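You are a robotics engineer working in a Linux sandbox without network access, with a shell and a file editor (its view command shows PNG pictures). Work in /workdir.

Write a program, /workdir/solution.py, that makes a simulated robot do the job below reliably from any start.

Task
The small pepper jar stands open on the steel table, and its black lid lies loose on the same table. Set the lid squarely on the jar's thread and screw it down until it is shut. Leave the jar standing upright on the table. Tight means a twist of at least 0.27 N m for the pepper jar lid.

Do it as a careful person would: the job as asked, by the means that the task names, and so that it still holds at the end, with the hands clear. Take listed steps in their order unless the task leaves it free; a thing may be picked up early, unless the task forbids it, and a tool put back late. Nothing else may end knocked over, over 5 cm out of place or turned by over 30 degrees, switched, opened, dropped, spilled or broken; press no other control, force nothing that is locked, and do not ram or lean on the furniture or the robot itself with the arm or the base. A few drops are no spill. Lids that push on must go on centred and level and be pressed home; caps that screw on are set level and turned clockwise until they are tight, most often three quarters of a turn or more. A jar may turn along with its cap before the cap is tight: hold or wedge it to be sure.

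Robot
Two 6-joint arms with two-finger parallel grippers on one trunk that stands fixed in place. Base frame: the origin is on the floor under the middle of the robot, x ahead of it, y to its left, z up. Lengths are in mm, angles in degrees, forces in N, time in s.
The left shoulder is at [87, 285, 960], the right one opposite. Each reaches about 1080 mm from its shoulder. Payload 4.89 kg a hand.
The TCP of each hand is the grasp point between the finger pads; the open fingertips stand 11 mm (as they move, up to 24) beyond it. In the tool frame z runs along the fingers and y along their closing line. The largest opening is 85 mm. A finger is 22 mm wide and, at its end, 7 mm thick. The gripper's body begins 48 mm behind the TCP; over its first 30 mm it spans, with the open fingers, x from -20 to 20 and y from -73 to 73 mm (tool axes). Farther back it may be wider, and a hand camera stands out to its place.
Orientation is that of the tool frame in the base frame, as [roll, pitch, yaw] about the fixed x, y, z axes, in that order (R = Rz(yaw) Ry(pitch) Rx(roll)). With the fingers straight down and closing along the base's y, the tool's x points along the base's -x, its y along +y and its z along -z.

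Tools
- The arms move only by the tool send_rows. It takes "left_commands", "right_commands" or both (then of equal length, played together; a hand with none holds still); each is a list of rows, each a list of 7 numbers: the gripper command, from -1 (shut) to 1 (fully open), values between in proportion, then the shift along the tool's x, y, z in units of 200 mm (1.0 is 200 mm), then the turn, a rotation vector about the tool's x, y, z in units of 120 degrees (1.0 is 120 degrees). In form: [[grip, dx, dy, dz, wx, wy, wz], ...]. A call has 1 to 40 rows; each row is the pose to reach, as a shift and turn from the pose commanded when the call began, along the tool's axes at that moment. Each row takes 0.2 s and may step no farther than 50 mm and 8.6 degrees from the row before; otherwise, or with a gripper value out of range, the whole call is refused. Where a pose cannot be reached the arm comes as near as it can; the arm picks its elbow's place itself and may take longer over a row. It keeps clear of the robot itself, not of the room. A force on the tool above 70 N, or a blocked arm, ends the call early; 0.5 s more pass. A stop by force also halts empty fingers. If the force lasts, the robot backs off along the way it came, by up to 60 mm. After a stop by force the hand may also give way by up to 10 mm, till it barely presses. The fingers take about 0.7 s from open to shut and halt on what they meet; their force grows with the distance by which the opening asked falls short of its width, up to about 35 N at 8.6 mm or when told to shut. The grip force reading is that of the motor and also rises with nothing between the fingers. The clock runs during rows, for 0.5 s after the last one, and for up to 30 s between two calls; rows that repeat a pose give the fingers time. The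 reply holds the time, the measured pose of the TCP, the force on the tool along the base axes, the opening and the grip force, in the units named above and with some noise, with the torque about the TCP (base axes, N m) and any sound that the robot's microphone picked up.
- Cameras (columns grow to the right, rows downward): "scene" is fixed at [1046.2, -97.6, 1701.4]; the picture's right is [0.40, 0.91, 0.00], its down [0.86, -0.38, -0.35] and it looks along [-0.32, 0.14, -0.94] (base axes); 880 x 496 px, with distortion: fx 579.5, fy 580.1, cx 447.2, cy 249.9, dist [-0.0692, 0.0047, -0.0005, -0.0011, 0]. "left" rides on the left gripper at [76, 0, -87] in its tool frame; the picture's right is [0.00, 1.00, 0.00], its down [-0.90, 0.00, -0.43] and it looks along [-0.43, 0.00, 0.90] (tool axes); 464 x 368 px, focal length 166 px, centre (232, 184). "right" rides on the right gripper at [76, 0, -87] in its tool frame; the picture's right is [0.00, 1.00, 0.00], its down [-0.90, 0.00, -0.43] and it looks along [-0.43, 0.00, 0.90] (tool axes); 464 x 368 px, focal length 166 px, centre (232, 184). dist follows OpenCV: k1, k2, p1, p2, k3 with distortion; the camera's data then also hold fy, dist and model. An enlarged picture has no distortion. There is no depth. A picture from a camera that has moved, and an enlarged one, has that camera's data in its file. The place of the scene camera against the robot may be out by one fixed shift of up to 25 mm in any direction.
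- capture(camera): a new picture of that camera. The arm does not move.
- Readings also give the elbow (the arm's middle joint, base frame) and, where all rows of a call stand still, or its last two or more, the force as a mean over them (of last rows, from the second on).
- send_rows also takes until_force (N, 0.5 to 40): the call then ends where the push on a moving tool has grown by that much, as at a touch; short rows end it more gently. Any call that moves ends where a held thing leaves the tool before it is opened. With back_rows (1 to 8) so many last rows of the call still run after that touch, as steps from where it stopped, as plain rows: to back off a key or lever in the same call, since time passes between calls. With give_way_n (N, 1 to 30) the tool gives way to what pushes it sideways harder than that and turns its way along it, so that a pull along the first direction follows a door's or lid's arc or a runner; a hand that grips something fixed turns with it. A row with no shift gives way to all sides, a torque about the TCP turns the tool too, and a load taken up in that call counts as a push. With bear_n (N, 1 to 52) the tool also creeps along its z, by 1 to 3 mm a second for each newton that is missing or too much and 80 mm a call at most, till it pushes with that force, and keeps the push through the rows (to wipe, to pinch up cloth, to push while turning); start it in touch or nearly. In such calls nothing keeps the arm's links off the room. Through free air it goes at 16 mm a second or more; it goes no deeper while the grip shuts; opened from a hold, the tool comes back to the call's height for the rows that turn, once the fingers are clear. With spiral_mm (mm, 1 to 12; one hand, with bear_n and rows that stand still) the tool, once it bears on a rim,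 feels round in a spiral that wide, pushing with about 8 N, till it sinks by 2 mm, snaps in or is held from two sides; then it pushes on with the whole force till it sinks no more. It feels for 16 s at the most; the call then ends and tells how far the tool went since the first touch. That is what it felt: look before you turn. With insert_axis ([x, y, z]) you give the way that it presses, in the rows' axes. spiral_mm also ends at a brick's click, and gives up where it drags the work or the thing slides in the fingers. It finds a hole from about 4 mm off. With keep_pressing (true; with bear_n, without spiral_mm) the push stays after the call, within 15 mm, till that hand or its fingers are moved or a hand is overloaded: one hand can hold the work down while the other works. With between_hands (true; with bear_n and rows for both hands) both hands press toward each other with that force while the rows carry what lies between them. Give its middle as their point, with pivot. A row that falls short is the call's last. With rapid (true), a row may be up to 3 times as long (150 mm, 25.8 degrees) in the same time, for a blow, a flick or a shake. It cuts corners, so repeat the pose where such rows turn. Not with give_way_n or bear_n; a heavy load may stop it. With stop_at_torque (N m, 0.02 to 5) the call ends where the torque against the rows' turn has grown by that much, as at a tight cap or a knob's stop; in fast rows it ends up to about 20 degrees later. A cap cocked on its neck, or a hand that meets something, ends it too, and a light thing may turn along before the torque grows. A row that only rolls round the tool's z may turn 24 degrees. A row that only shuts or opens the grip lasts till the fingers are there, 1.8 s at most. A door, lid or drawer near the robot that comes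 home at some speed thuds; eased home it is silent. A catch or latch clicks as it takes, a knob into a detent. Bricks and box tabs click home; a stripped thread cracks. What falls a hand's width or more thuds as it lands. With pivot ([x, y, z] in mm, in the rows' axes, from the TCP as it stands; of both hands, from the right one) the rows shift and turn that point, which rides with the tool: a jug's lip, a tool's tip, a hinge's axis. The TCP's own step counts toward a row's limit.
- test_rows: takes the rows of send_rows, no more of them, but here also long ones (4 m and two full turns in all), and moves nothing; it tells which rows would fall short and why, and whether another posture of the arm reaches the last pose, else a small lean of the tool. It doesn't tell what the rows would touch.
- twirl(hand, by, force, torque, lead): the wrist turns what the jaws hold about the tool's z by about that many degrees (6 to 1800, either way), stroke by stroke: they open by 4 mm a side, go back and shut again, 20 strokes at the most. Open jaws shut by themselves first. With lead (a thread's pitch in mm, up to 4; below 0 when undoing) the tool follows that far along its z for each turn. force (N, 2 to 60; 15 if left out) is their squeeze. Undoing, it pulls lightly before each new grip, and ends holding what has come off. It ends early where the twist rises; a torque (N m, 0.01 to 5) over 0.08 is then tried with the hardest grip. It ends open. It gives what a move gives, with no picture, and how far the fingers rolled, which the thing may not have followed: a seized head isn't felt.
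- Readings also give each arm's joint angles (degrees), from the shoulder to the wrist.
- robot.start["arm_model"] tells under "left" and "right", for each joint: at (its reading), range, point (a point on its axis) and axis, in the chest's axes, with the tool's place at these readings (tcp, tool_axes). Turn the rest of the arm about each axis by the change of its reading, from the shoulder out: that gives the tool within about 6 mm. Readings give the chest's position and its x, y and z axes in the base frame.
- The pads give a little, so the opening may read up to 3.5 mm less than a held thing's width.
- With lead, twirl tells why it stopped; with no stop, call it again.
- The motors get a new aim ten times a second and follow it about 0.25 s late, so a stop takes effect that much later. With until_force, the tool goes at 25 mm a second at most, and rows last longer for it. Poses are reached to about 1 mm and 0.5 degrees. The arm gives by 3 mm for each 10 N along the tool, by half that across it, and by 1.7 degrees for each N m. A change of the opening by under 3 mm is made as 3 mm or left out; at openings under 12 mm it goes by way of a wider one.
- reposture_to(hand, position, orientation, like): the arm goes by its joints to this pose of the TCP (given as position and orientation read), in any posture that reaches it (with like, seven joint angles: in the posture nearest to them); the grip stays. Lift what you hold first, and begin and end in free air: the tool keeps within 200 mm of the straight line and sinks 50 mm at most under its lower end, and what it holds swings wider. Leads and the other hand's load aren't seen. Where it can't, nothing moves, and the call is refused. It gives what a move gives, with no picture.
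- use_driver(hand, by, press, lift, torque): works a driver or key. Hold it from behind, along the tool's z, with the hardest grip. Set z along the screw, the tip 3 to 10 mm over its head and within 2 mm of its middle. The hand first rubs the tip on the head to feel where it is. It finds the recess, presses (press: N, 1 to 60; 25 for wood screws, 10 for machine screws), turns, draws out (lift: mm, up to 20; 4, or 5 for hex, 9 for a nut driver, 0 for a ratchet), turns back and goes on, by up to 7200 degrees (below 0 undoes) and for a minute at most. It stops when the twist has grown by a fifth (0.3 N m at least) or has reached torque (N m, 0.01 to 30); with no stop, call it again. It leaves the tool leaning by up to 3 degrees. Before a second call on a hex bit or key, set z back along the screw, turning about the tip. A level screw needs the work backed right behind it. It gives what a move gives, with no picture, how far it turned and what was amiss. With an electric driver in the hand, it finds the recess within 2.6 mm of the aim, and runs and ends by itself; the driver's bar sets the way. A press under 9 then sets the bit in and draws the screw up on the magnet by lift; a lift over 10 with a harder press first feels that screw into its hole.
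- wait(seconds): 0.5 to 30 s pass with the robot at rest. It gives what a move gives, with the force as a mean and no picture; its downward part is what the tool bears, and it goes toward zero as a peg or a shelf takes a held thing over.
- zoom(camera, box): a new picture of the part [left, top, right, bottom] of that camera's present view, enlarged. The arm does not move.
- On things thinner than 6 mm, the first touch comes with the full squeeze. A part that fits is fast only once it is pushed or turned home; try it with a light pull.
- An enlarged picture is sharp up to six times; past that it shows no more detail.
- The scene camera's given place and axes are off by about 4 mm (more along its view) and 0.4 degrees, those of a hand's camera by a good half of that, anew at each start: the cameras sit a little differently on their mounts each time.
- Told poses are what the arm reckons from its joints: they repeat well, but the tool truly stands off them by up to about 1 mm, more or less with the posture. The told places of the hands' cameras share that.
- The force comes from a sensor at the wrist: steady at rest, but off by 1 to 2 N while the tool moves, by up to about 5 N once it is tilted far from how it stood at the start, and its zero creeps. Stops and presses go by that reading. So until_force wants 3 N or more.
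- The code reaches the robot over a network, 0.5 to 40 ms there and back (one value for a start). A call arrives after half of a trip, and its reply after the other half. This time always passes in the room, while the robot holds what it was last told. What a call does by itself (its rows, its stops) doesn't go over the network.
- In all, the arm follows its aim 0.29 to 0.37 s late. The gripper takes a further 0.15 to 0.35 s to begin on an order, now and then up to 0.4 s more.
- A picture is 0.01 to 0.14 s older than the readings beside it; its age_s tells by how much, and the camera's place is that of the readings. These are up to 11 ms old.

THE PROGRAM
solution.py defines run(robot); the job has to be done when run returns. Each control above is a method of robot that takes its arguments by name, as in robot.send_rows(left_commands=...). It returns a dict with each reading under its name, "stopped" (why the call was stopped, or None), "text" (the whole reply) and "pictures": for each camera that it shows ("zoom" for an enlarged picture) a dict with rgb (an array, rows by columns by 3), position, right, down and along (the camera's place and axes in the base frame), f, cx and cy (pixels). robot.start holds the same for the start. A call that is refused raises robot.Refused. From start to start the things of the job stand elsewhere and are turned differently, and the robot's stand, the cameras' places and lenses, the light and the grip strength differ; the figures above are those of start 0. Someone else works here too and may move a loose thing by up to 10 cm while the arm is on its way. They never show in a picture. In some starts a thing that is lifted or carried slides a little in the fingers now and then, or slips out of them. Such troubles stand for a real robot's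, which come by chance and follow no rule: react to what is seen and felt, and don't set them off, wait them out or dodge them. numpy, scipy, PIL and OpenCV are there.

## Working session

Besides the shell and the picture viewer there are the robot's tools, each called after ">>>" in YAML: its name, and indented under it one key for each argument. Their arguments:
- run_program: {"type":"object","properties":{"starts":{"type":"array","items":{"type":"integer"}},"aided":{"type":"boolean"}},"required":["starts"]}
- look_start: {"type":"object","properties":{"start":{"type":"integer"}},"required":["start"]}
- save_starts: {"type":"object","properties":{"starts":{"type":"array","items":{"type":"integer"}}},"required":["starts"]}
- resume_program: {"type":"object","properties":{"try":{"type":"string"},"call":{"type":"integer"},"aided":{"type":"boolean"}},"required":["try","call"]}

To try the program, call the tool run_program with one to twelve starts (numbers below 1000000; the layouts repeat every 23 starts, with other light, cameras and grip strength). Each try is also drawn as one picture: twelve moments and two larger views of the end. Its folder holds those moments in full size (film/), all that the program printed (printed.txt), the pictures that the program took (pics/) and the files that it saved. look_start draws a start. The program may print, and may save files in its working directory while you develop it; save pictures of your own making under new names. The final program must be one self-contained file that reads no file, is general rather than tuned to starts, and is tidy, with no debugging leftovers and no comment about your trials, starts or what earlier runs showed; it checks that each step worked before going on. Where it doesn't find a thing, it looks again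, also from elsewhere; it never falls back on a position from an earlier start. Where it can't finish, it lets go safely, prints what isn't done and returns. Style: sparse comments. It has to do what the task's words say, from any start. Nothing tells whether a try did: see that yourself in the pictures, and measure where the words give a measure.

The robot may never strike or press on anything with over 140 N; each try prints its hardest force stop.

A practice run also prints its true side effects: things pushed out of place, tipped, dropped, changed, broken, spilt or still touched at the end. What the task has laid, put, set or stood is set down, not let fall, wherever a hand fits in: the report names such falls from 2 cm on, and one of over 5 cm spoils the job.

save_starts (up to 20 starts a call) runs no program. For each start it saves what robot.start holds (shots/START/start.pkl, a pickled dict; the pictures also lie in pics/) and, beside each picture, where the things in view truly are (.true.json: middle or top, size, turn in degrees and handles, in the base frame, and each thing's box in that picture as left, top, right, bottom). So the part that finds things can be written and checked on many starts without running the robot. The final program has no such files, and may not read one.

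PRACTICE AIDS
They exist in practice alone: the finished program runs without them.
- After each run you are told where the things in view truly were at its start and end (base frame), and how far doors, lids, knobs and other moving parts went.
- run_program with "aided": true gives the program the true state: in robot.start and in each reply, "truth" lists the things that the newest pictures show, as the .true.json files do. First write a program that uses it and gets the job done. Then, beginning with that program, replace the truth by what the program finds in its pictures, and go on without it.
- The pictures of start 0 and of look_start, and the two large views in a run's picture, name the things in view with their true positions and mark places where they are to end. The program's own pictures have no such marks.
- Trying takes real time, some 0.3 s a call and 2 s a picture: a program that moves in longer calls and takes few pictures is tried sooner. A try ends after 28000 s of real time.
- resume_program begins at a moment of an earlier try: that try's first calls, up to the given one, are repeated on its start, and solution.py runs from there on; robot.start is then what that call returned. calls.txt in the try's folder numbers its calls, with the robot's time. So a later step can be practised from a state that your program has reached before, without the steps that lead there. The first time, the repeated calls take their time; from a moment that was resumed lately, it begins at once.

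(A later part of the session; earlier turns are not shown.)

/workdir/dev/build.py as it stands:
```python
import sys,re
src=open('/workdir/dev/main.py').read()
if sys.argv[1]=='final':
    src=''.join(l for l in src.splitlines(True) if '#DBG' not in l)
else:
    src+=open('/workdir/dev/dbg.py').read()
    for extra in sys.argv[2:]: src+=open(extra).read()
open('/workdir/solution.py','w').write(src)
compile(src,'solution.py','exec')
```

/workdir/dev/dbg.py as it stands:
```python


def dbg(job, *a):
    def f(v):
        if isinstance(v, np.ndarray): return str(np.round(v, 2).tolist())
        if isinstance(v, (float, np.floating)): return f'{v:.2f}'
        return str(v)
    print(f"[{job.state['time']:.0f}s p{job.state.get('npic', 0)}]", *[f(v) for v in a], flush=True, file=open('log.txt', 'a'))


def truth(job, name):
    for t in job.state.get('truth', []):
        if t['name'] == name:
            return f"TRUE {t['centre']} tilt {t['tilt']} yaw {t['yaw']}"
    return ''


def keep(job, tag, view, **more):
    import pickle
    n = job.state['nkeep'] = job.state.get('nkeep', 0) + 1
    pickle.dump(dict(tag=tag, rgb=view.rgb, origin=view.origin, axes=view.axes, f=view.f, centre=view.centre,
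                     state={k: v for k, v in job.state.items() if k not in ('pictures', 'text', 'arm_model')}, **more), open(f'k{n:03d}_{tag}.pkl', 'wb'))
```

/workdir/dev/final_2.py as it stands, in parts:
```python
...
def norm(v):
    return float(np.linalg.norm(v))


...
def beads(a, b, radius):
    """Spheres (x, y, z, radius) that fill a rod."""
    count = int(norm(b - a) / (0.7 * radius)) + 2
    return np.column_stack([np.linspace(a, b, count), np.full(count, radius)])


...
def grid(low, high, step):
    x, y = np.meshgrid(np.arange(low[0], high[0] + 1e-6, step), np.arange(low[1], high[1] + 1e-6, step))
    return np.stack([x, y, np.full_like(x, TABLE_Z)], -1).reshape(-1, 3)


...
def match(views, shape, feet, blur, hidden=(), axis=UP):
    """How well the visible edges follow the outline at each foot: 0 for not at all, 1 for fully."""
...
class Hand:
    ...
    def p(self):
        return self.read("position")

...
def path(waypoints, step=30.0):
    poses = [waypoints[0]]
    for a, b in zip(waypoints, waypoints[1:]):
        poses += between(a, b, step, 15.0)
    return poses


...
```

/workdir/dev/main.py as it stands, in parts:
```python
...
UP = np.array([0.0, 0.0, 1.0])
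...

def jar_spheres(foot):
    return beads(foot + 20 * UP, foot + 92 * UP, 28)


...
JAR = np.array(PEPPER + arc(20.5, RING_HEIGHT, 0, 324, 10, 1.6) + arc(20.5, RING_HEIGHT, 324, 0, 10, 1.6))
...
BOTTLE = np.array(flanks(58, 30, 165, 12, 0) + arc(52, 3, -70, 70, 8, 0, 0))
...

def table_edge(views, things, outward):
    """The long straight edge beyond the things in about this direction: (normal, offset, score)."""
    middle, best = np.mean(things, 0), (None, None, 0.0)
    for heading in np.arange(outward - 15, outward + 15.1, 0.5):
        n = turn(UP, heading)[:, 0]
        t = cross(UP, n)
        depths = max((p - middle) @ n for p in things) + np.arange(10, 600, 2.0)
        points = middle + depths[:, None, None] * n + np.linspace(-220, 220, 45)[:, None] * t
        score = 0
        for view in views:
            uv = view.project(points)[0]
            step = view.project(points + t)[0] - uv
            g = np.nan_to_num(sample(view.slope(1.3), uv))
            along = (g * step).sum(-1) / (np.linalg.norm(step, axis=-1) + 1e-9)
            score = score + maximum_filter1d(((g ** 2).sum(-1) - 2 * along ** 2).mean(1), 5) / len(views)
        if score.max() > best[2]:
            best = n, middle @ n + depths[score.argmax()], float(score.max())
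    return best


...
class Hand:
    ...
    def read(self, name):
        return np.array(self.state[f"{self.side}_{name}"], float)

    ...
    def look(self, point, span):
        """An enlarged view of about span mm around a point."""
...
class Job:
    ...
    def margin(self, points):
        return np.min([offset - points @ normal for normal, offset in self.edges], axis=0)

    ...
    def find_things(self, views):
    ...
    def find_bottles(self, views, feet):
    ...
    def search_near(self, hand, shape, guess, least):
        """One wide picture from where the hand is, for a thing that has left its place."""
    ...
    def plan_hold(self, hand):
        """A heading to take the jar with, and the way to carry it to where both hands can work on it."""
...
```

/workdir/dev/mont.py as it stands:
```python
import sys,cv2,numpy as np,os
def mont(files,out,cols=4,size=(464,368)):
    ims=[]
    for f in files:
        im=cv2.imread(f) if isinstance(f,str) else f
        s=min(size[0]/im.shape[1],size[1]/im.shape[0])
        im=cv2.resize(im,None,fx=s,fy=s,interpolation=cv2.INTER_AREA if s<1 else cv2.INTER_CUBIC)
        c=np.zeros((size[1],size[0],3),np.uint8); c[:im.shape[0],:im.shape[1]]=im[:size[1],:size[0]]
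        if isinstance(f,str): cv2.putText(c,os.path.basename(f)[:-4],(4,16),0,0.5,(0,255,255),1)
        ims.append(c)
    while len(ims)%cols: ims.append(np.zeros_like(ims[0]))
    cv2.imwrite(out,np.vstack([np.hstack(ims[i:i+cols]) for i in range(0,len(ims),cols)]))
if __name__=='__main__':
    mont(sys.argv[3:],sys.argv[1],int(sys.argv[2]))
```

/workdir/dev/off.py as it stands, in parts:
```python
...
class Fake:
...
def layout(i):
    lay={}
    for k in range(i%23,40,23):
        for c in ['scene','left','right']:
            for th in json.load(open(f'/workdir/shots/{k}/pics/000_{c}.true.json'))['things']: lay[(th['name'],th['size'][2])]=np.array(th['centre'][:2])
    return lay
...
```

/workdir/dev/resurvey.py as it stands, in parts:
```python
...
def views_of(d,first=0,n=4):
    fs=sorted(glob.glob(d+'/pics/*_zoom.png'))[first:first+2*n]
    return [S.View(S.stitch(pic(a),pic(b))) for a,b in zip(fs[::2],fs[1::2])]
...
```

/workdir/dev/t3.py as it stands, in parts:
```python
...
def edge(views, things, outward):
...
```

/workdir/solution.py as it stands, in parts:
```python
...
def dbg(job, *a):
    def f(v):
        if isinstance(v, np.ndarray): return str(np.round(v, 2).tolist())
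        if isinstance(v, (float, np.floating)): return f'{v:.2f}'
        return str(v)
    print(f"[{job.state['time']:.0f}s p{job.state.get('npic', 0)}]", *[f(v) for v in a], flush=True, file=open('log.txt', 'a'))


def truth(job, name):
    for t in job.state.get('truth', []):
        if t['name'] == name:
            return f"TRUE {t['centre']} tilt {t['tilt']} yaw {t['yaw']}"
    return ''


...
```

>>> run_program:
  starts: [644012,644035,644058,644081,644104,644127,644150,644173,620023,114,620024,620017]
  aided: true

```text
start 644012: the program ran to its end; ended at 22 s after 24 calls; force stops 0; side effects: none; picture: runs/038_start644012/film.png
truly, at the start (base frame, mm): pepper jar middle [824.0, -16.0, 777.0], turned 96.0 degrees; rice wine bottle middle [911.0, 446.0, 870.0], turned 0.0 degrees
truly, at the end (base frame, mm): pepper jar middle [824.0, -16.0, 777.0], turned 96.0 degrees

start 644035: the program ran to its end; ended at 21 s after 24 calls; force stops 0; side effects: none; picture: runs/038_start644035/film.png
truly, at the start (base frame, mm): pepper jar middle [824.0, -16.0, 777.0], turned 96.0 degrees; pepper jar lid middle [900.0, -20.0, 728.0], turned 0.0 degrees
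truly, at the end (base frame, mm): pepper jar middle [824.0, -16.0, 777.0], turned 96.0 degrees

start 644058: the program ran to its end; ended at 22 s after 24 calls; force stops 0; side effects: none; picture: runs/038_start644058/film.png
truly, at the start (base frame, mm): pepper jar middle [824.0, -16.0, 777.0], turned 96.0 degrees; rice wine bottle middle [911.0, 446.0, 870.0], turned 0.0 degrees; pepper jar lid middle [900.0, -20.0, 728.0], turned 0.0 degrees
truly, at the end (base frame, mm): pepper jar middle [824.0, -16.0, 777.0], turned 96.0 degrees

start 644081: the program ran to its end; ended at 22 s after 24 calls; force stops 0; side effects: none; picture: runs/038_start644081/film.png
truly, at the start (base frame, mm): pepper jar middle [824.0, -16.0, 777.0], turned 96.0 degrees; rice wine bottle middle [911.0, 446.0, 870.0], turned 0.0 degrees; pepper jar lid middle [900.0, -20.0, 728.0], turned 0.0 degrees
truly, at the end (base frame, mm): pepper jar middle [824.0, -16.0, 777.0], turned 96.0 degrees

start 644104: the program ran to its end; ended at 22 s after 24 calls; force stops 0; side effects: none; picture: runs/038_start644104/film.png
truly, at the start (base frame, mm): pepper jar middle [824.0, -16.0, 777.0], turned 96.0 degrees; rice wine bottle middle [911.0, 446.0, 870.0], turned 0.0 degrees
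truly, at the end (base frame, mm): pepper jar middle [824.0, -16.0, 777.0], turned 96.0 degrees

start 644127: the program ran to its end; ended at 22 s after 24 calls; force stops 0; side effects: none; picture: runs/038_start644127/film.png
truly, at the start (base frame, mm): pepper jar middle [824.0, -16.0, 777.0], turned 96.0 degrees; rice wine bottle middle [911.0, 446.0, 870.0], turned 0.0 degrees
truly, at the end (base frame, mm): pepper jar middle [824.0, -16.0, 777.0], turned 96.0 degrees

start 644150: the program ran to its end; ended at 21 s after 24 calls; force stops 0; side effects: none; picture: runs/038_start644150/film.png
truly, at the start (base frame, mm): pepper jar middle [824.0, -16.0, 777.0], turned 96.0 degrees; pepper jar lid middle [900.0, -20.0, 728.0], turned 0.0 degrees
truly, at the end (base frame, mm): pepper jar middle [824.0, -16.0, 777.0], turned 96.0 degrees

start 644173: the program ran to its end; ended at 22 s after 24 calls; force stops 0; side effects: none; picture: runs/038_start644173/film.png
truly, at the start (base frame, mm): pepper jar middle [824.0, -16.0, 777.0], turned 96.0 degrees; rice wine bottle middle [911.0, 446.0, 870.0], turned 0.0 degrees; pepper jar lid middle [900.0, -20.0, 728.0], turned 0.0 degrees
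truly, at the end (base frame, mm): pepper jar middle [824.0, -16.0, 777.0], turned 96.0 degrees

start 620023: the program ran to its end; ended at 21 s after 24 calls; force stops 0; side effects: none; picture: runs/038_start620023/film.png
truly, at the start (base frame, mm): pepper jar middle [824.0, -16.0, 777.0], turned 96.0 degrees
truly, at the end (base frame, mm): pepper jar middle [824.0, -16.0, 777.0], turned 96.0 degrees

start 114: the program ran to its end; ended at 21 s after 24 calls; force stops 0; side effects: none; picture: runs/038_start114/film.png
truly, at the start (base frame, mm): pepper jar middle [905.0, -103.0, 777.0], turned -21.0 degrees
truly, at the end (base frame, mm): pepper jar middle [905.0, -103.0, 777.0], turned -21.0 degrees

start 620024: the program ran to its end; ended at 21 s after 24 calls; force stops 0; side effects: none; picture: runs/038_start620024/film.png
truly, at the start (base frame, mm): pepper jar middle [795.0, 407.0, 777.0], turned 166.0 degrees; rice wine bottle middle [832.0, 533.0, 870.0], turned 0.0 degrees; rice wine bottle middle [846.0, 706.0, 890.0], turned 0.0 degrees
truly, at the end (base frame, mm): pepper jar middle [795.0, 407.0, 777.0], turned 166.0 degrees

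start 620017: the program ran to its end; ended at 22 s after 24 calls; force stops 0; side effects: none; picture: runs/038_start620017/film.png
truly, at the start (base frame, mm): pepper jar middle [715.0, 88.0, 777.0], turned 128.0 degrees; rice wine bottle middle [820.0, 396.0, 870.0], turned 0.0 degrees; pepper jar lid middle [900.0, -70.0, 728.0], turned 0.0 degrees; rice wine bottle middle [834.0, 568.0, 890.0], turned 0.0 degrees
truly, at the end (base frame, mm): pepper jar middle [715.0, 88.0, 777.0], turned 128.0 degrees
```

>>> run_program:
  starts: [644022,644045,644068,644020,644043,644066,644008,644031,644054,644013,644036,644059]
  aided: true

```text
start 644022: the program ran to its end; ended at 22 s after 24 calls; force stops 0; side effects: none; picture: runs/039_start644022/film.png
truly, at the start (base frame, mm): pepper jar middle [905.0, -103.0, 777.0], turned -21.0 degrees
truly, at the end (base frame, mm): pepper jar middle [905.0, -103.0, 777.0], turned -21.0 degrees

start 644045: the program ran to its end; ended at 21 s after 24 calls; force stops 0; side effects: none; picture: runs/039_start644045/film.png
truly, at the start (base frame, mm): pepper jar middle [905.0, -103.0, 777.0], turned -21.0 degrees
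truly, at the end (base frame, mm): pepper jar middle [905.0, -103.0, 777.0], turned -21.0 degrees

start 644068: the program ran to its end; ended at 22 s after 24 calls; force stops 0; side effects: none; picture: runs/039_start644068/film.png
truly, at the start (base frame, mm): pepper jar middle [905.0, -103.0, 777.0], turned -21.0 degrees
truly, at the end (base frame, mm): pepper jar middle [905.0, -103.0, 777.0], turned -21.0 degrees

start 644020: the program ran to its end; ended at 20 s after 24 calls; force stops 0; side effects: none; picture: runs/039_start644020/film.png
truly, at the start (base frame, mm): pepper jar middle [830.0, 118.0, 777.0], turned -29.0 degrees; rice wine bottle middle [795.0, 396.0, 870.0], turned 0.0 degrees; rice wine bottle middle [809.0, 568.0, 890.0], turned 0.0 degrees
truly, at the end (base frame, mm): pepper jar middle [830.0, 118.0, 777.0], turned -29.0 degrees; rice wine bottle middle [795.0, 396.0, 870.0], turned 0.0 degrees

start 644043: the program ran to its end; ended at 21 s after 24 calls; force stops 0; side effects: none; picture: runs/039_start644043/film.png
truly, at the start (base frame, mm): pepper jar middle [830.0, 118.0, 777.0], turned -29.0 degrees; rice wine bottle middle [795.0, 396.0, 870.0], turned 0.0 degrees; rice wine bottle middle [809.0, 568.0, 890.0], turned 0.0 degrees; pepper jar lid middle [950.0, -70.0, 728.0], turned 0.0 degrees
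truly, at the end (base frame, mm): pepper jar middle [830.0, 118.0, 777.0], turned -29.0 degrees; rice wine bottle middle [795.0, 396.0, 870.0], turned 0.0 degrees

start 644066: the program ran to its end; ended at 22 s after 24 calls; force stops 0; side effects: none; picture: runs/039_start644066/film.png
truly, at the start (base frame, mm): pepper jar middle [830.0, 118.0, 777.0], turned -29.0 degrees; rice wine bottle middle [795.0, 396.0, 870.0], turned 0.0 degrees; rice wine bottle middle [809.0, 568.0, 890.0], turned 0.0 degrees; pepper jar lid middle [950.0, -70.0, 728.0], turned 0.0 degrees
truly, at the end (base frame, mm): pepper jar middle [830.0, 118.0, 777.0], turned -29.0 degrees; rice wine bottle middle [795.0, 396.0, 870.0], turned 0.0 degrees

start 644008: the program ran to its end; ended at 21 s after 24 calls; force stops 0; side effects: none; picture: runs/039_start644008/film.png
truly, at the start (base frame, mm): pepper jar middle [740.0, 285.0, 777.0], turned 47.0 degrees; rice wine bottle middle [832.0, 461.0, 870.0], turned 0.0 degrees; rice wine bottle middle [846.0, 634.0, 890.0], turned 0.0 degrees
truly, at the end (base frame, mm): pepper jar middle [740.0, 285.0, 777.0], turned 47.0 degrees

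start 644031: the program ran to its end; ended at 22 s after 24 calls; force stops 0; side effects: none; picture: runs/039_start644031/film.png
truly, at the start (base frame, mm): pepper jar middle [740.0, 285.0, 777.0], turned 47.0 degrees; rice wine bottle middle [832.0, 461.0, 870.0], turned 0.0 degrees; rice wine bottle middle [846.0, 634.0, 890.0], turned 0.0 degrees
truly, at the end (base frame, mm): pepper jar middle [740.0, 285.0, 777.0], turned 47.0 degrees

start 644054: the program ran to its end; ended at 21 s after 24 calls; force stops 0; side effects: none; picture: runs/039_start644054/film.png
truly, at the start (base frame, mm): pepper jar middle [740.0, 285.0, 777.0], turned 47.0 degrees; rice wine bottle middle [832.0, 461.0, 870.0], turned 0.0 degrees; rice wine bottle middle [846.0, 634.0, 890.0], turned 0.0 degrees
truly, at the end (base frame, mm): pepper jar middle [740.0, 285.0, 777.0], turned 47.0 degrees

start 644013: the program ran to its end; ended at 21 s after 24 calls; force stops 0; side effects: none; picture: runs/039_start644013/film.png
truly, at the start (base frame, mm): pepper jar middle [795.0, 407.0, 777.0], turned 166.0 degrees; rice wine bottle middle [832.0, 533.0, 870.0], turned 0.0 degrees
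truly, at the end (base frame, mm): pepper jar middle [795.0, 407.0, 777.0], turned 166.0 degrees

start 644036: the program ran to its end; ended at 23 s after 24 calls; force stops 0; side effects: none; picture: runs/039_start644036/film.png
truly, at the start (base frame, mm): pepper jar middle [795.0, 407.0, 777.0], turned 166.0 degrees; rice wine bottle middle [832.0, 533.0, 870.0], turned 0.0 degrees; rice wine bottle middle [846.0, 706.0, 890.0], turned 0.0 degrees
truly, at the end (base frame, mm): pepper jar middle [795.0, 407.0, 777.0], turned 166.0 degrees

start 644059: the program ran to its end; ended at 21 s after 24 calls; force stops 0; side effects: none; picture: runs/039_start644059/film.png
truly, at the start (base frame, mm): pepper jar middle [795.0, 407.0, 777.0], turned 166.0 degrees; rice wine bottle middle [832.0, 533.0, 870.0], turned 0.0 degrees
truly, at the end (base frame, mm): pepper jar middle [795.0, 407.0, 777.0], turned 166.0 degrees
```

```bash
cd /workdir && cat > dev/evalrounds.py <<'E'
import sys,glob,os,pickle,numpy as np
sys.argv=[sys.argv[0],'','/workdir/dev/final_2.py']
sys.path.insert(0,'/workdir/dev')
from resurvey import *
from off import layout
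import cv2; cv2.setNumThreads(1)
LID={12:(900,-20),22:(1000,-120),20:(950,-70),8:(950,-70),6:(900,-70)}
def one(d):
    st=int(d.split('start')[1]); lay=layout(st); V=views_of(d,0,8)
    feet=S.grid((500,-500),(1350,850),5.0); D=lambda p:np.linalg.norm(feet[:,:2]-np.array(p)[:2],axis=1)
    jt=lay[('pepper jar',113.0)]; bot=[v for k,v in lay.items() if 'bottle' in k[0]]; out=f"{st:6d} L{st%23:2d}"
    for n in (4,6,8):
        v=V[:n]
        js=S.match(v,S.JAR,feet,1.3); jar=feet[js.argmax()]
        s=S.match(v,S.BOTTLE,feet,1.5); s[D(jar)<75]=0; B=[]
        bt=[s[D(b)<30].max() for b in bot]
        while s.max()>.35: B.append(feet[s.argmax()]); s[D(B[-1])<110]=0
        ls=S.match(v,S.LID,feet,1.3,S.beads(jar+5*S.UP,jar+58*S.UP,27)); ls[D(jar)<40]=0
        for b in B: ls[D(b)<105]=0
        lid=LID.get(st%23,feet[ls.argmax()])
        f=ls*(D(lid)>50)
        out+=f" | J {js[D(jt)<18].max():.2f}/{js[D(jt)>40].max():.2f} L {ls[D(lid)<18].max():.2f}/{f.max():.2f}@{feet[f.argmax()][:2].astype(int).tolist()} B {' '.join('%.2f'%x for x in bt)}"
    return out
if __name__=='__main__':
    from multiprocessing import Pool
    with Pool(2) as p:
        for x in p.imap(one,sorted(glob.glob('/workdir/runs/03[89]_start*'))): print(x,flush=True)
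E
time python3 dev/evalrounds.py
```

```text
   114 L22 | J 0.50/0.29 L 0.60/0.43@[1005, 850] B  | J 0.53/0.29 L 0.61/0.39@[870, -105] B  | J 0.54/0.27 L 0.67/0.36@[870, -110] B 
620017 L 6 | J 0.43/0.33 L 0.91/0.40@[1335, -75] B 0.58 0.45 | J 0.44/0.23 L 0.90/0.39@[1075, -495] B 0.57 0.38 | J 0.41/0.23 L 0.90/0.35@[845, 820] B 0.57 0.41
620023 L12 | J 0.47/0.33 L 0.51/0.47@[1350, -50] B 0.51 0.38 | J 0.48/0.22 L 0.60/0.59@[885, 590] B 0.44 0.34 | J 0.45/0.22 L 0.61/0.56@[885, 590] B 0.43 0.33
620024 L13 | J 0.39/0.25 L 0.84/0.40@[1090, -355] B 0.44 0.40 | J 0.40/0.25 L 0.82/0.52@[810, 690] B 0.37 0.35 | J 0.37/0.20 L 0.82/0.50@[810, 690] B 0.41 0.32
644012 L12 | J 0.58/0.33 L 0.79/0.39@[1070, -340] B 0.62 0.47 | J 0.58/0.24 L 0.70/0.42@[785, -25] B 0.56 0.43 | J 0.57/0.23 L 0.79/0.41@[785, -25] B 0.55 0.43
644035 L12 | J 0.56/0.31 L 0.72/0.45@[1350, -50] B 0.53 0.42 | J 0.61/0.23 L 0.68/0.40@[790, -20] B 0.53 0.38 | J 0.57/0.22 L 0.77/0.37@[790, -25] B 0.51 0.39
644058 L12 | J 0.43/0.34 L 0.77/0.38@[590, 335] B 0.65 0.44 | J 0.45/0.26 L 0.79/0.38@[780, -25] B 0.64 0.42 | J 0.45/0.22 L 0.85/0.35@[780, -25] B 0.63 0.41
644081 L12 | J 0.65/0.28 L 0.70/0.39@[1335, -40] B 0.53 0.40 | J 0.66/0.22 L 0.70/0.40@[785, -20] B 0.53 0.36 | J 0.65/0.21 L 0.81/0.39@[785, -25] B 0.51 0.37
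644104 L12 | J 0.49/0.31 L 0.68/0.42@[790, -25] B 0.68 0.47 | J 0.51/0.22 L 0.79/0.36@[785, -25] B 0.65 0.43 | J 0.48/0.24 L 0.87/0.35@[785, -25] B 0.63 0.45
644127 L12 | J 0.59/0.33 L 0.68/0.46@[1335, -45] B 0.70 0.46 | J 0.59/0.23 L 0.68/0.41@[785, -20] B 0.66 0.43 | J 0.54/0.23 L 0.78/0.40@[785, -20] B 0.65 0.42
644150 L12 | J 0.48/0.31 L 0.56/0.48@[1345, -50] B 0.54 0.37 | J 0.46/0.24 L 0.63/0.57@[875, 585] B 0.53 0.35 | J 0.42/0.24 L 0.61/0.30@[1320, 460] B 0.51 0.38
644173 L12 | J 0.60/0.33 L 0.78/0.41@[1335, -45] B 0.65 0.45 | J 0.59/0.26 L 0.77/0.37@[780, -20] B 0.62 0.42 | J 0.57/0.21 L 0.86/0.35@[780, -20] B 0.62 0.43
644008 L 8 | J 0.53/0.35 L 0.95/0.40@[1095, -360] B 0.67 0.49 | J 0.57/0.23 L 0.96/0.36@[635, 360] B 0.63 0.45 | J 0.56/0.21 L 0.95/0.30@[640, 250] B 0.57 0.45
644013 L13 | J 0.68/0.28 L 0.93/0.40@[1300, 830] B 0.52 0.41 | J 0.58/0.22 L 0.93/0.40@[1300, 830] B 0.49 0.37 | J 0.59/0.20 L 0.93/0.34@[640, 255] B 0.48 0.37
644020 L20 | J 0.77/0.27 L 0.91/0.42@[790, 115] B 0.54 0.39 | J 0.77/0.21 L 0.92/0.40@[790, 115] B 0.57 0.35 | J 0.73/0.20 L 0.92/0.34@[785, 125] B 0.51 0.37
644022 L22 | J 0.43/0.29 L 0.84/0.39@[950, 790] B  | J 0.46/0.26 L 0.83/0.44@[870, -105] B  | J 0.48/0.26 L 0.88/0.37@[945, 770] B 
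644031 L 8 | J 0.59/0.24 L 0.94/0.38@[1095, -355] B 0.64 0.42 | J 0.51/0.21 L 0.94/0.33@[885, 835] B 0.61 0.36 | J 0.52/0.22 L 0.93/0.33@[815, 805] B 0.58 0.41
644036 L13 | J 0.47/0.31 L 0.92/0.38@[1090, -355] B 0.42 0.43 | J 0.45/0.22 L 0.92/0.50@[805, 680] B 0.39 0.34 | J 0.45/0.22 L 0.93/0.49@[805, 680] B 0.42 0.33
644043 L20 | J 0.75/0.30 L 0.93/0.45@[795, 105] B 0.55 0.39 | J 0.71/0.21 L 0.92/0.44@[790, 115] B 0.48 0.38 | J 0.69/0.21 L 0.93/0.48@[780, 525] B 0.48 0.35
644045 L22 | J 0.52/0.30 L 0.83/0.50@[940, 765] B  | J 0.57/0.28 L 0.85/0.42@[1015, 765] B  | J 0.57/0.28 L 0.89/0.48@[940, 765] B 
644054 L 8 | J 0.61/0.28 L 0.95/0.36@[1095, -355] B 0.53 0.41 | J 0.56/0.20 L 0.96/0.34@[630, 460] B 0.50 0.39 | J 0.57/0.23 L 0.96/0.30@[635, 250] B 0.48 0.40
644059 L13 | J 0.68/0.28 L 0.93/0.39@[630, 470] B 0.55 0.42 | J 0.68/0.23 L 0.94/0.36@[1285, 820] B 0.53 0.40 | J 0.67/0.23 L 0.93/0.33@[1350, 820] B 0.54 0.40
644066 L20 | J 0.73/0.31 L 0.95/0.46@[785, 110] B 0.60 0.43 | J 0.74/0.22 L 0.95/0.43@[785, 110] B 0.57 0.41 | J 0.70/0.19 L 0.95/0.37@[790, 105] B 0.59 0.42
644068 L22 | J 0.49/0.29 L 0.62/0.43@[870, -105] B  | J 0.46/0.29 L 0.68/0.44@[935, 765] B  | J 0.47/0.27 L 0.72/0.36@[865, -105] B 
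real	6m3.080s
user	9m58.745s
sys	0m8.885s
```

```bash
cd /workdir && grep -n "def survey" -A58 dev/main.py | cut -c1-200
```

```text
620:    def survey(self):
621-        """Find the things on the table with both hands' cameras, from more and more places if need be."""
622-        hands, views = [self.holder, self.capper], []
623-        for hand in hands[::-1]:
624-            self.reposture(hand, False)
625-        for left, right in ((0, 0), (1, 2), (2, 1), (3, 3)):
626-            for hand in hands if left < 2 else hands[::-1]:
627-                self.lookout(hand, left if hand.sign > 0 else right)
628-            views += [hand.panorama() for hand in hands]
629-            for k, v in enumerate(views[-len(hands):]): keep(self, 'survey', v)  #DBG
630-            if left > 0 and self.find_things(views):
631-                return
632-        missing = "jar" if self.jar is None else "lid" if self.lid is None else "table's edge"
633-        raise Trouble(f"the {missing} was not found")
634-
635-    def find_things(self, views):
636-        feet = grid((500, -500), (1350, 850), 5.0)
637-        if self.edges:
638-            feet = feet[self.margin(feet) > 0]
639-        scores = match(views, JAR, feet, 1.3)
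640-        dbg(self, 'survey jar', feet[scores.argmax()], scores.max(), truth(self, 'pepper jar'))  #DBG
641-        self.jar = feet[scores.argmax()] if scores.max() > 0.38 else None
642-        if self.jar is None:
643-            return False
644-        scores = match(views, LID, feet, 1.3, beads(self.jar + 5 * UP, self.jar + 58 * UP, 27))
645-        scores[np.linalg.norm(feet - self.jar, axis=1) < 40] = 0
646-        dbg(self, 'survey lid', feet[scores.argmax()], scores.max(), 'next', scores[np.linalg.norm(feet - feet[scores.argmax()], axis=1) > 40].max(), truth(self, 'pepper jar lid'))  #DBG
647-        self.lid = feet[scores.argmax()] if scores.max() > 0.5 else None
648-        if self.lid is None:
649-            return False
650-        if not self.edges:
651-            edges = [table_edge(views, [self.jar, self.lid], outward) for outward in (180, 90 * self.capper.sign)]
652-            dbg(self, 'edges', [(round(e[1]), round(e[2], 2)) for e in edges])  #DBG
653-            if edges[0][2] < 0.5 or edges[1][2] < 0.3:
654-                return False
655-            self.edges = [edge[:2] for edge in edges]
656-            self.find_bottles(views, feet[self.margin(feet) > 30])
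657-        return True
658-
659-    def find_bottles(self, views, feet):
660-        scores = match(views, BOTTLE, feet, 1.5)
661-        for thing in (self.jar, self.lid):
662-            scores[np.linalg.norm(feet - thing, axis=1) < 75] = 0
663-        while scores.max() > 0.35:
664-            self.bottles.append(feet[scores.argmax()])
665-            dbg(self, 'bottle', self.bottles[-1], scores.max())  #DBG
666-            scores[np.linalg.norm(feet - self.bottles[-1], axis=1) < 110] = 0
667-        dbg(self, 'no bottle', feet[scores.argmax()], scores.max())  #DBG
668-
669-    def search_near(self, hand, shape, guess, least):
670-        """One wide picture from where the hand is, for a thing that has left its place."""
671-        view = hand.look(guess, 1e4)
672-        keep(self, 'wide', view, guess=guess)  #DBG
673-        feet = grid(guess - 150, guess + 150, 2.5)
674-        hidden = [hand.gripper(hand.p, hand.R), self.other(hand).spheres()]
675-        if shape is LID:
676-            hidden.append(jar_spheres(self.jar))
677-        scores = match([view], shape, feet, 1.5, np.vstack(hidden)) * (self.margin(feet) > 5)
678-        dbg(self, 'search near', feet[scores.argmax()], scores.max())  #DBG
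```

```bash
cd /workdir && python3 - <<'E'
s=open('dev/main.py').read()
def rep(a,b):
    global s
    assert s.count(a)==1,a
    s=s.replace(a,b)
rep("if left > 0 and self.find_things(views):","if left > 0 and self.find_things(views, last=left == 3):")
old=s[s.index("    def find_things(self, views):"):s.index("    def search_near(")]
new='''    def find_things(self, views, last):
        """Place the jar, the bottles, the lid and the table's edges. A faint match counts only at the last look."""
        feet = grid((500, -500), (1350, 850), 5.0)
        if self.edges:
            feet = feet[self.margin(feet) > 0]
        scores = match(views, JAR, feet, 1.3)
        dbg(self, 'survey jar', feet[scores.argmax()], scores.max(), truth(self, 'pepper jar'))  #DBG
        self.jar = feet[scores.argmax()] if scores.max() > (0.31 if last else 0.38) else None
        if self.jar is None:
            return False
        bottles = find_bottles(views, feet[clear_of(feet, [self.jar], 75)])
        # The dark patch at a bottle's foot looks much like the lid.
        feet = feet[clear_of(feet, [self.jar], 40) & clear_of(feet, bottles, 105)]
        scores = match(views, LID, feet, 1.3, beads(self.jar + 5 * UP, self.jar + 58 * UP, 27))
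        dbg(self, 'survey lid', feet[scores.argmax()], scores.max(), 'next', scores[np.linalg.norm(feet - feet[scores.argmax()], axis=1) > 40].max(), truth(self, 'pepper jar lid'))  #DBG
        self.lid = feet[scores.argmax()] if scores.max() > (0.45 if last else 0.66) else None
        if self.lid is None:
            return False
        if not self.edges:
            edges = [table_edge(views, [self.jar, self.lid], outward) for outward in (180, 90 * self.capper.sign)]
            dbg(self, 'edges', [(round(e[1]), round(e[2], 2)) for e in edges])  #DBG
            if edges[0][2] < 0.5 or edges[1][2] < 0.3:
                return False
            self.edges = [edge[:2] for edge in edges]
        self.bottles = [foot for foot in bottles if self.margin(foot) > 30]
        dbg(self, 'bottles', *self.bottles)  #DBG
        return True

'''
s=s.replace(old,new)
rep('''def jar_spheres(foot):''','''def clear_of(points, places, radius):
    return (np.linalg.norm(points[:, None] - np.reshape(places, (-1, 3)), axis=2) > radius).all(1)


def jar_spheres(foot):''')
rep('''def table_edge(views, things, outward):''','''def find_bottles(views, feet):
    scores, bottles = match(views, BOTTLE, feet, 1.5), []
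    while scores.max() > 0.3:
        bottles.append(feet[scores.argmax()])
        scores *= clear_of(feet, bottles[-1:], 110)
    return bottles


def table_edge(views, things, outward):''')
open('dev/main.py','w').write(s)
E
python3 dev/build.py final && cp solution.py dev/final_3.py && cat > dev/evalfind.py <<'E'
import sys,glob,os,pickle,numpy as np
sel=sys.argv[1:]
sys.argv=[sys.argv[0],'','/workdir/dev/final_3.py']
sys.path.insert(0,'/workdir/dev')
from resurvey import *
from off import layout,Fake
import cv2; cv2.setNumThreads(1)
def one(d):
    st=int(d.split('start')[1]); lay=layout(st); full=os.path.basename(d)[:3] in('038','039'); V=views_of(d,0,8 if full else 4)
    job=S.Job(Fake(st%23))
    for n in (4,6,8) if full else (4,):
        ok=job.find_things(V[:n],n==8)
        if ok: break
    out=f"{os.path.basename(d):16s} L{st%23:2d} n{n}"
    if not ok: return out+f' MORE jar {job.jar} lid {job.lid}'
    je=np.linalg.norm(job.jar[:2]-lay[('pepper jar',113.0)]); le=np.abs((job.lid[:2]-[0,30]+25)%50-25).max()
    bot=[v for k,v in lay.items() if 'bottle' in k[0]]
    miss=[b.tolist() for b in bot if not any(np.linalg.norm(b-x[:2])<40 for x in job.bottles)]
    real=[x for x in job.bottles if any(np.linalg.norm(b-x[:2])<40 for b in bot)] if len(bot)==2 else job.bottles
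    ghosts=[x[:2].tolist() for x in job.bottles if not any(x is r for r in real)]
    P=lambda p:None if p is None else [(a[:2].round().tolist(),round(b)) for a,b in p]
    p1=P(job.plan_hold(job.holder)); job.bottles=real; p2=P(job.plan_hold(job.holder)) if ghosts else p1
    flags=(f' JAR {job.jar}' if je>18 else '')+(f' LID {job.lid}' if le>16 or not(-200<job.lid[1]<20 and 880<job.lid[0]<1060) else '')+(f' MISSED {miss}' if miss else '')+(f' PLAN {p1} vs {p2}' if p1!=p2 or p1 is None else '')
    return out+flags+(f' ghosts {ghosts}' if ghosts else '')
if __name__=='__main__':
    from multiprocessing import Pool
    ds=[d for d in sorted(glob.glob('/workdir/runs/*_start*')) if os.path.basename(d)[:3] in sel]
    with Pool(2) as p:
        for x in p.imap(one,ds): print(x,flush=True)
E
(python3 dev/evalfind.py 038 039 014 015 017 018 022 025 026 036 037 > dev/evalfind.txt 2>&1; echo finished >> dev/evalfind.txt) & sleep 570; grep -c . dev/evalfind.txt; grep -vE "n4$" dev/evalfind.txt | cut -c1-220
```

```text
133
014_start114     L22 n4 MORE jar [ 910. -105.  720.] lid None
014_start20001   L14 n4 ghosts [[810.0, 700.0]]
014_start20002   L15 n4 ghosts [[750.0, 620.0]]
014_start500006  L 9 n4 MISSED [[678.0, 568.0]] ghosts [[1320.0, -175.0]]
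015_start230     L 0 n4 ghosts [[855.0, 830.0]]
015_start232     L 2 n4 ghosts [[810.0, 840.0]]
015_start233     L 3 n4 ghosts [[760.0, 635.0]]
015_start234     L 4 n4 ghosts [[830.0, 840.0]]
017_start3005    L15 n4 ghosts [[760.0, 635.0]]
017_start3009    L19 n4 ghosts [[860.0, 835.0]]
017_start3010    L20 n4 ghosts [[735.0, 665.0]]
018_start41      L18 n4 ghosts [[1350.0, -200.0]]
018_start46      L 0 n4 ghosts [[855.0, 840.0]]
018_start49      L 3 n4 ghosts [[755.0, 620.0]]
018_start52      L 6 n4 ghosts [[1350.0, -175.0]]
022_start7004    L12 n4 ghosts [[1350.0, -145.0]]
022_start7006    L14 n4 ghosts [[790.0, 675.0]]
022_start7007    L15 n4 ghosts [[750.0, 620.0]]
022_start7010    L18 n4 ghosts [[1345.0, 350.0]]
025_start880003  L 0 n4 ghosts [[865.0, 845.0]]
025_start880005  L 2 n4 ghosts [[810.0, 845.0]]
025_start880007  L 4 n4 ghosts [[890.0, 755.0]]
025_start880009  L 6 n4 ghosts [[1350.0, -175.0]]
026_start610006  L 0 n4 ghosts [[860.0, 835.0]]
026_start610008  L 2 n4 ghosts [[805.0, 835.0]]
026_start610009  L 3 n4 ghosts [[780.0, 660.0]]
026_start610010  L 4 n4 ghosts [[895.0, 750.0], [815.0, 840.0]]
026_start610012  L 6 n4 ghosts [[1300.0, -175.0]]
036_start620002  L14 n4 ghosts [[815.0, 715.0]]
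036_start620003  L15 n4 ghosts [[765.0, 640.0]]
036_start620006  L18 n4 ghosts [[1350.0, -200.0], [1350.0, -75.0]]
036_start620011  L 0 n4 ghosts [[860.0, 840.0]]
037_start620013  L 2 n4 ghosts [[800.0, 840.0]]
037_start620014  L 3 n4 ghosts [[760.0, 625.0]]
037_start620017  L 6 n4 ghosts [[1350.0, -170.0]]
037_start620020  L 9 n4 ghosts [[1310.0, -175.0]]
037_start620023  L12 n4 MORE jar [825. -15. 720.] lid None
038_start114     L22 n8
038_start620017  L 6 n4 ghosts [[1350.0, -170.0]]
038_start620023  L12 n8 ghosts [[1350.0, -80.0]]
038_start644012  L12 n4 ghosts [[1350.0, -150.0]]
038_start644081  L12 n4 ghosts [[1350.0, -145.0]]
038_start644127  L12 n4 ghosts [[1350.0, -145.0]]
038_start644150  L12 n8 ghosts [[1340.0, -80.0]]
038_start644173  L12 n4 ghosts [[1350.0, -140.0]]
039_start644068  L22 n6
finished
```

```bash
cd /workdir && cat > dev/margins.py <<'E'
import sys,glob,re,numpy as np,os
logs=[f for f in sorted(glob.glob('/workdir/runs/*/log.txt')) if f.split('/')[-2][:3] in sys.argv[1:]]
N=r'(-?[\d.]+)'; V=r'\[(-?[\d.e-]+), (-?[\d.e-]+), (-?[\d.e-]+)\]'
def col(p,fn=lambda m:m[-1]):
    out=[]
    for f in logs:
        for m in re.findall(p,open(f).read()):
            m=[float(x) for x in (m if isinstance(m,tuple) else [m])]; out.append((round(float(fn(m)),2),f.split('/')[-2].replace('_start',':')))
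    return sorted(out)
def show(name,c,lo=4,hi=0):
    print(f'{name:28s} n={len(c)} med={np.median([x[0] for x in c]):.2f}',' '.join(f'{a}({b})' for a,b in c[:lo]),'...',' '.join(f'{a}({b})' for a,b in (c[-hi:] if hi else [])))
print(len(logs))
show('see jar share >.65',col(rf'see jar {V} {N} {N}'))
show('see lid share >.55',col(rf'see lid {V} {N} {N}'))
show('hollow <.3',col(rf'hollow {N}'),0,5)
show('neck share >.55',col(rf'neck {V} {N} {N}'))
show('bias <14',col(rf'bias {V}',lambda m:np.linalg.norm(m)),0,4)
show('in hand share >.65',col(rf'in hand {V} {N} {N}'))
c=col(rf'mouth {N}'); show('mouth bare > -.15',[x for x in c if x[0]>-.15]); show('mouth lid < -.15',[x for x in c if x[0]<=-.15],0,4)
show('on jar share >.68',col(rf'on jar lid {V} {N} {N} {N}'))
show('on jar tilt <3.5',col(rf'on jar lid {V} {N}'),0,4)
c=col(rf'on jar lid {V}'); show('seated z <107, >103',[x for x in c if x[0]>103],4,4); show('shut z <103',[x for x in c if x[0]<=103],0,4)
show('touch z <106.5',col(rf'touch {V}'),2,5)
show('front edge >.5',col(rf'edges \[\({N}, {N}\)'))
show('side edge >.3',col(rf'edges \[\({N}, {N}\), \({N}, {N}\)'))
show('pinch gap',col(rf'pinch {N} {N} {V} {N}'),3,3)
show('jar gap',col(rf'grip jar {N}'),3,3)
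show('grip force',col(rf'grip jar {N} {N}'),3,3)
show('ring off',col(rf'ring {V}',lambda m:np.abs(m).max()),0,4)
E
python3 dev/margins.py 014 015 017 018 022 025 035
```

```text
84
see jar share >.65           n=498 med=1.00 0.88(014:20001) 0.9(014:1002) 0.9(014:113) 0.91(015:252) ... 
see lid share >.55           n=330 med=0.87 0.05(035:610002) 0.12(025:880011) 0.76(014:20001) 0.76(018:42) ... 
hollow <.3                   n=144 med=0.07  ... 0.15(022:7007) 0.15(022:7012) 0.15(035:610002) 0.16(025:880011) 0.16(035:610012)
neck share >.55              n=170 med=0.90 0.77(022:7004) 0.78(018:41) 0.78(018:43) 0.8(018:44) ... 
bias <14                     n=85 med=3.19  ... 5.99(018:52) 6.06(017:3006) 6.66(017:3010) 7.82(018:47)
in hand share >.65           n=36 med=0.92 0.85(035:610004) 0.86(022:7006) 0.86(022:7008) 0.86(025:880001) ... 
mouth bare > -.15            n=76 med=0.30 0.08(018:44) 0.2(022:7004) 0.21(017:3002) 0.23(017:3004) ... 
mouth lid < -.15             n=144 med=-0.92  ... -0.81(015:252) -0.81(035:610001) -0.8(035:610008) -0.78(015:252)
on jar share >.68            n=144 med=0.87 0.8(015:247) 0.81(022:7003) 0.81(035:610010) 0.82(017:3007) ... 
on jar tilt <3.5             n=144 med=0.43  ... 0.81(018:41) 0.82(018:51) 0.84(015:252) 0.87(022:7004)
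seated z <107, >103          n=70 med=104.44 103.52(035:610007) 103.67(035:610004) 103.68(035:610008) 103.78(035:610005) ... 104.59(022:7004) 104.61(025:880008) 104.62(018:50) 104.64(035:610003)
shut z <103                  n=74 med=101.53  ... 101.77(015:230) 101.8(018:47) 102.4(035:610010) 102.81(035:610001)
touch z <106.5               n=86 med=104.28 103.41(014:500005) 103.61(015:232) ... 112.42(018:44) 112.45(014:20001) 112.52(018:44) 112.61(014:112) 113.48(015:252)
front edge >.5               n=84 med=0.94 0.72(017:3010) 0.82(014:500006) 0.86(025:880008) 0.87(022:7002) ... 
side edge >.3                n=84 med=0.55 0.4(025:880011) 0.41(018:48) 0.46(017:3003) 0.46(022:7010) ... 
pinch gap                    n=164 med=43.50 42.8(015:247) 42.9(017:3001) 43.1(018:48) ... 43.7(035:610012) 43.8(022:7005) 43.8(022:7005)
jar gap                      n=170 med=51.10 49.5(018:43) 49.5(018:43) 49.6(025:880001) ... 51.7(025:880006) 51.7(035:610007) 51.7(035:610007)
grip force                   n=170 med=31.80 19.6(018:48) 19.6(018:48) 19.9(015:249) ... 43.6(022:7006) 44.3(025:880001) 44.8(025:880001)
ring off                     n=256 med=2.65  ... 7.84(022:7010) 7.99(018:43) 8.11(018:43) 8.24(018:43)
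```

```bash
cd /workdir && cp dev/main.py dev/main_v9.py && python3 dev/build.py dbg && python3 -c "
b=23*30000
print([b+23*k+12 for k in range(6)]+[b+23*k+22 for k in range(4)])"
```

```text
[690012, 690035, 690058, 690081, 690104, 690127, 690022, 690045, 690068, 690091]
```

>>> run_program:
  starts: [620023,644150,690012,690035,690058,690081,690104,690127,690022,690045,690068,690091]
  aided: false

```text
start 620023: the program ran to its end; ended at 200 s after 110 calls; force stops 0; side effects: none; picture: runs/040_start620023/film.png
truly, at the start (base frame, mm): pepper jar middle [824.0, -16.0, 777.0], turned 96.0 degrees
truly, at the end (base frame, mm): pepper jar middle [738.0, -22.0, 777.0], turned 120.0 degrees; pepper jar lid middle [738.0, -22.0, 829.0], turned 94.0 degrees
Done: the lid is shut with a twist of 0.49 N m, and the jar stands on the table.

start 644150: the program ran to its end; ended at 183 s after 107 calls; force stops 0; side effects: none; picture: runs/040_start644150/film.png
truly, at the start (base frame, mm): pepper jar middle [824.0, -16.0, 777.0], turned 96.0 degrees; pepper jar lid middle [900.0, -20.0, 728.0], turned 0.0 degrees
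truly, at the end (base frame, mm): pepper jar middle [735.0, -22.0, 777.0], turned 123.0 degrees; pepper jar lid middle [735.0, -22.0, 829.0], turned 96.0 degrees
Done: the lid is shut with a twist of 0.51 N m, and the jar stands on the table.

start 690012: the program ran to its end; ended at 168 s after 98 calls; force stops 0; side effects: none; picture: runs/040_start690012/film.png
truly, at the start (base frame, mm): pepper jar middle [824.0, -16.0, 777.0], turned 96.0 degrees; rice wine bottle middle [911.0, 446.0, 870.0], turned 0.0 degrees; pepper jar lid middle [900.0, -20.0, 728.0], turned 0.0 degrees; rice wine bottle middle [925.0, 618.0, 890.0], turned 0.0 degrees
truly, at the end (base frame, mm): pepper jar middle [739.0, -22.0, 777.0], turned 122.0 degrees; pepper jar lid middle [739.0, -22.0, 829.0], turned 99.0 degrees
Done: the lid is shut with a twist of 0.45 N m, and the jar stands on the table.

start 690035: the program ran to its end; ended at 182 s after 103 calls; force stops 0; side effects: none; picture: runs/040_start690035/film.png
truly, at the start (base frame, mm): pepper jar middle [824.0, -16.0, 777.0], turned 96.0 degrees; rice wine bottle middle [911.0, 446.0, 870.0], turned 0.0 degrees
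truly, at the end (base frame, mm): pepper jar middle [734.0, -17.0, 777.0], turned 118.0 degrees; pepper jar lid middle [734.0, -17.0, 829.0], turned 96.0 degrees
Done: the lid is shut with a twist of 0.52 N m, and the jar stands on the table.

start 690058: the program ran to its end; ended at 199 s after 111 calls; force stops 0; side effects: none; picture: runs/040_start690058/film.png
truly, at the start (base frame, mm): pepper jar middle [824.0, -16.0, 777.0], turned 96.0 degrees; pepper jar lid middle [900.0, -20.0, 728.0], turned 0.0 degrees
truly, at the end (base frame, mm): pepper jar middle [731.0, -23.0, 777.0], turned 111.0 degrees; pepper jar lid middle [731.0, -23.0, 829.0], turned 99.0 degrees
Done: the lid is shut with a twist of 0.43 N m, and the jar stands on the table.

start 690081: the program ran to its end; ended at 170 s after 100 calls; force stops 0; side effects: none; picture: runs/040_start690081/film.png
truly, at the start (base frame, mm): pepper jar middle [824.0, -16.0, 777.0], turned 96.0 degrees; rice wine bottle middle [911.0, 446.0, 870.0], turned 0.0 degrees; pepper jar lid middle [900.0, -20.0, 728.0], turned 0.0 degrees
truly, at the end (base frame, mm): pepper jar middle [733.0, 22.0, 777.0], turned 121.0 degrees; pepper jar lid middle [733.0, 22.0, 829.0], turned 100.0 degrees
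Done: the lid is shut with a twist of 0.43 N m, and the jar stands on the table.

start 690104: the program ran to its end; ended at 175 s after 100 calls; force stops 0; side effects: none; picture: runs/040_start690104/film.png
truly, at the start (base frame, mm): pepper jar middle [824.0, -16.0, 777.0], turned 96.0 degrees; rice wine bottle middle [911.0, 446.0, 870.0], turned 0.0 degrees
truly, at the end (base frame, mm): pepper jar middle [729.0, -18.0, 777.0], turned 114.0 degrees; pepper jar lid middle [729.0, -18.0, 829.0], turned 96.0 degrees
Done: the lid is shut with a twist of 0.49 N m, and the jar stands on the table.

start 690127: the program ran to its end; ended at 185 s after 107 calls; force stops 0; side effects: none; picture: runs/040_start690127/film.png
truly, at the start (base frame, mm): pepper jar middle [824.0, -16.0, 777.0], turned 96.0 degrees; rice wine bottle middle [911.0, 446.0, 870.0], turned 0.0 degrees
truly, at the end (base frame, mm): pepper jar middle [729.0, -21.0, 777.0], turned 112.0 degrees; pepper jar lid middle [729.0, -21.0, 829.0], turned 95.0 degrees
Done: the lid is shut with a twist of 0.50 N m, and the jar stands on the table.

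start 690022: the program ran to its end; ended at 173 s after 102 calls; force stops 0; side effects: none; picture: runs/040_start690022/film.png
truly, at the start (base frame, mm): pepper jar middle [905.0, -103.0, 777.0], turned -21.0 degrees
truly, at the end (base frame, mm): pepper jar middle [852.0, -21.0, 777.0], turned 2.0 degrees; pepper jar lid middle [852.0, -21.0, 829.0], turned 87.0 degrees; rice wine bottle middle [985.0, 346.0, 870.0], turned 0.0 degrees
Done: the lid is shut with a twist of 0.51 N m, and the jar stands on the table.

start 690045: the program ran to its end; ended at 169 s after 101 calls; force stops 0; side effects: none; picture: runs/040_start690045/film.png
truly, at the start (base frame, mm): pepper jar middle [905.0, -103.0, 777.0], turned -21.0 degrees; rice wine bottle middle [985.0, 346.0, 870.0], turned 0.0 degrees; rice wine bottle middle [999.0, 518.0, 890.0], turned 0.0 degrees
truly, at the end (base frame, mm): pepper jar middle [848.0, -21.0, 777.0], turned 2.0 degrees; pepper jar lid middle [848.0, -21.0, 829.0], turned 99.0 degrees; rice wine bottle middle [985.0, 346.0, 870.0], turned 0.0 degrees
Done: the lid is shut with a twist of 0.43 N m, and the jar stands on the table.

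start 690068: the program ran to its end; ended at 175 s after 100 calls; force stops 0; side effects: none; picture: runs/040_start690068/film.png
truly, at the start (base frame, mm): pepper jar middle [905.0, -103.0, 777.0], turned -21.0 degrees
truly, at the end (base frame, mm): pepper jar middle [851.0, -22.0, 777.0], turned 5.0 degrees; pepper jar lid middle [851.0, -22.0, 829.0], turned 91.0 degrees; rice wine bottle middle [985.0, 346.0, 870.0], turned 0.0 degrees
Done: the lid is shut with a twist of 0.49 N m, and the jar stands on the table.

start 690091: the program ran to its end; ended at 172 s after 99 calls; force stops 0; side effects: none; picture: runs/040_start690091/film.png
truly, at the start (base frame, mm): pepper jar middle [905.0, -103.0, 777.0], turned -21.0 degrees; rice wine bottle middle [985.0, 346.0, 870.0], turned 0.0 degrees
truly, at the end (base frame, mm): pepper jar middle [852.0, -19.0, 777.0], turned 2.0 degrees; pepper jar lid middle [852.0, -19.0, 829.0], turned 95.0 degrees; rice wine bottle middle [985.0, 346.0, 870.0], turned 0.0 degrees
Done: the lid is shut with a twist of 0.50 N m, and the jar stands on the table.
```

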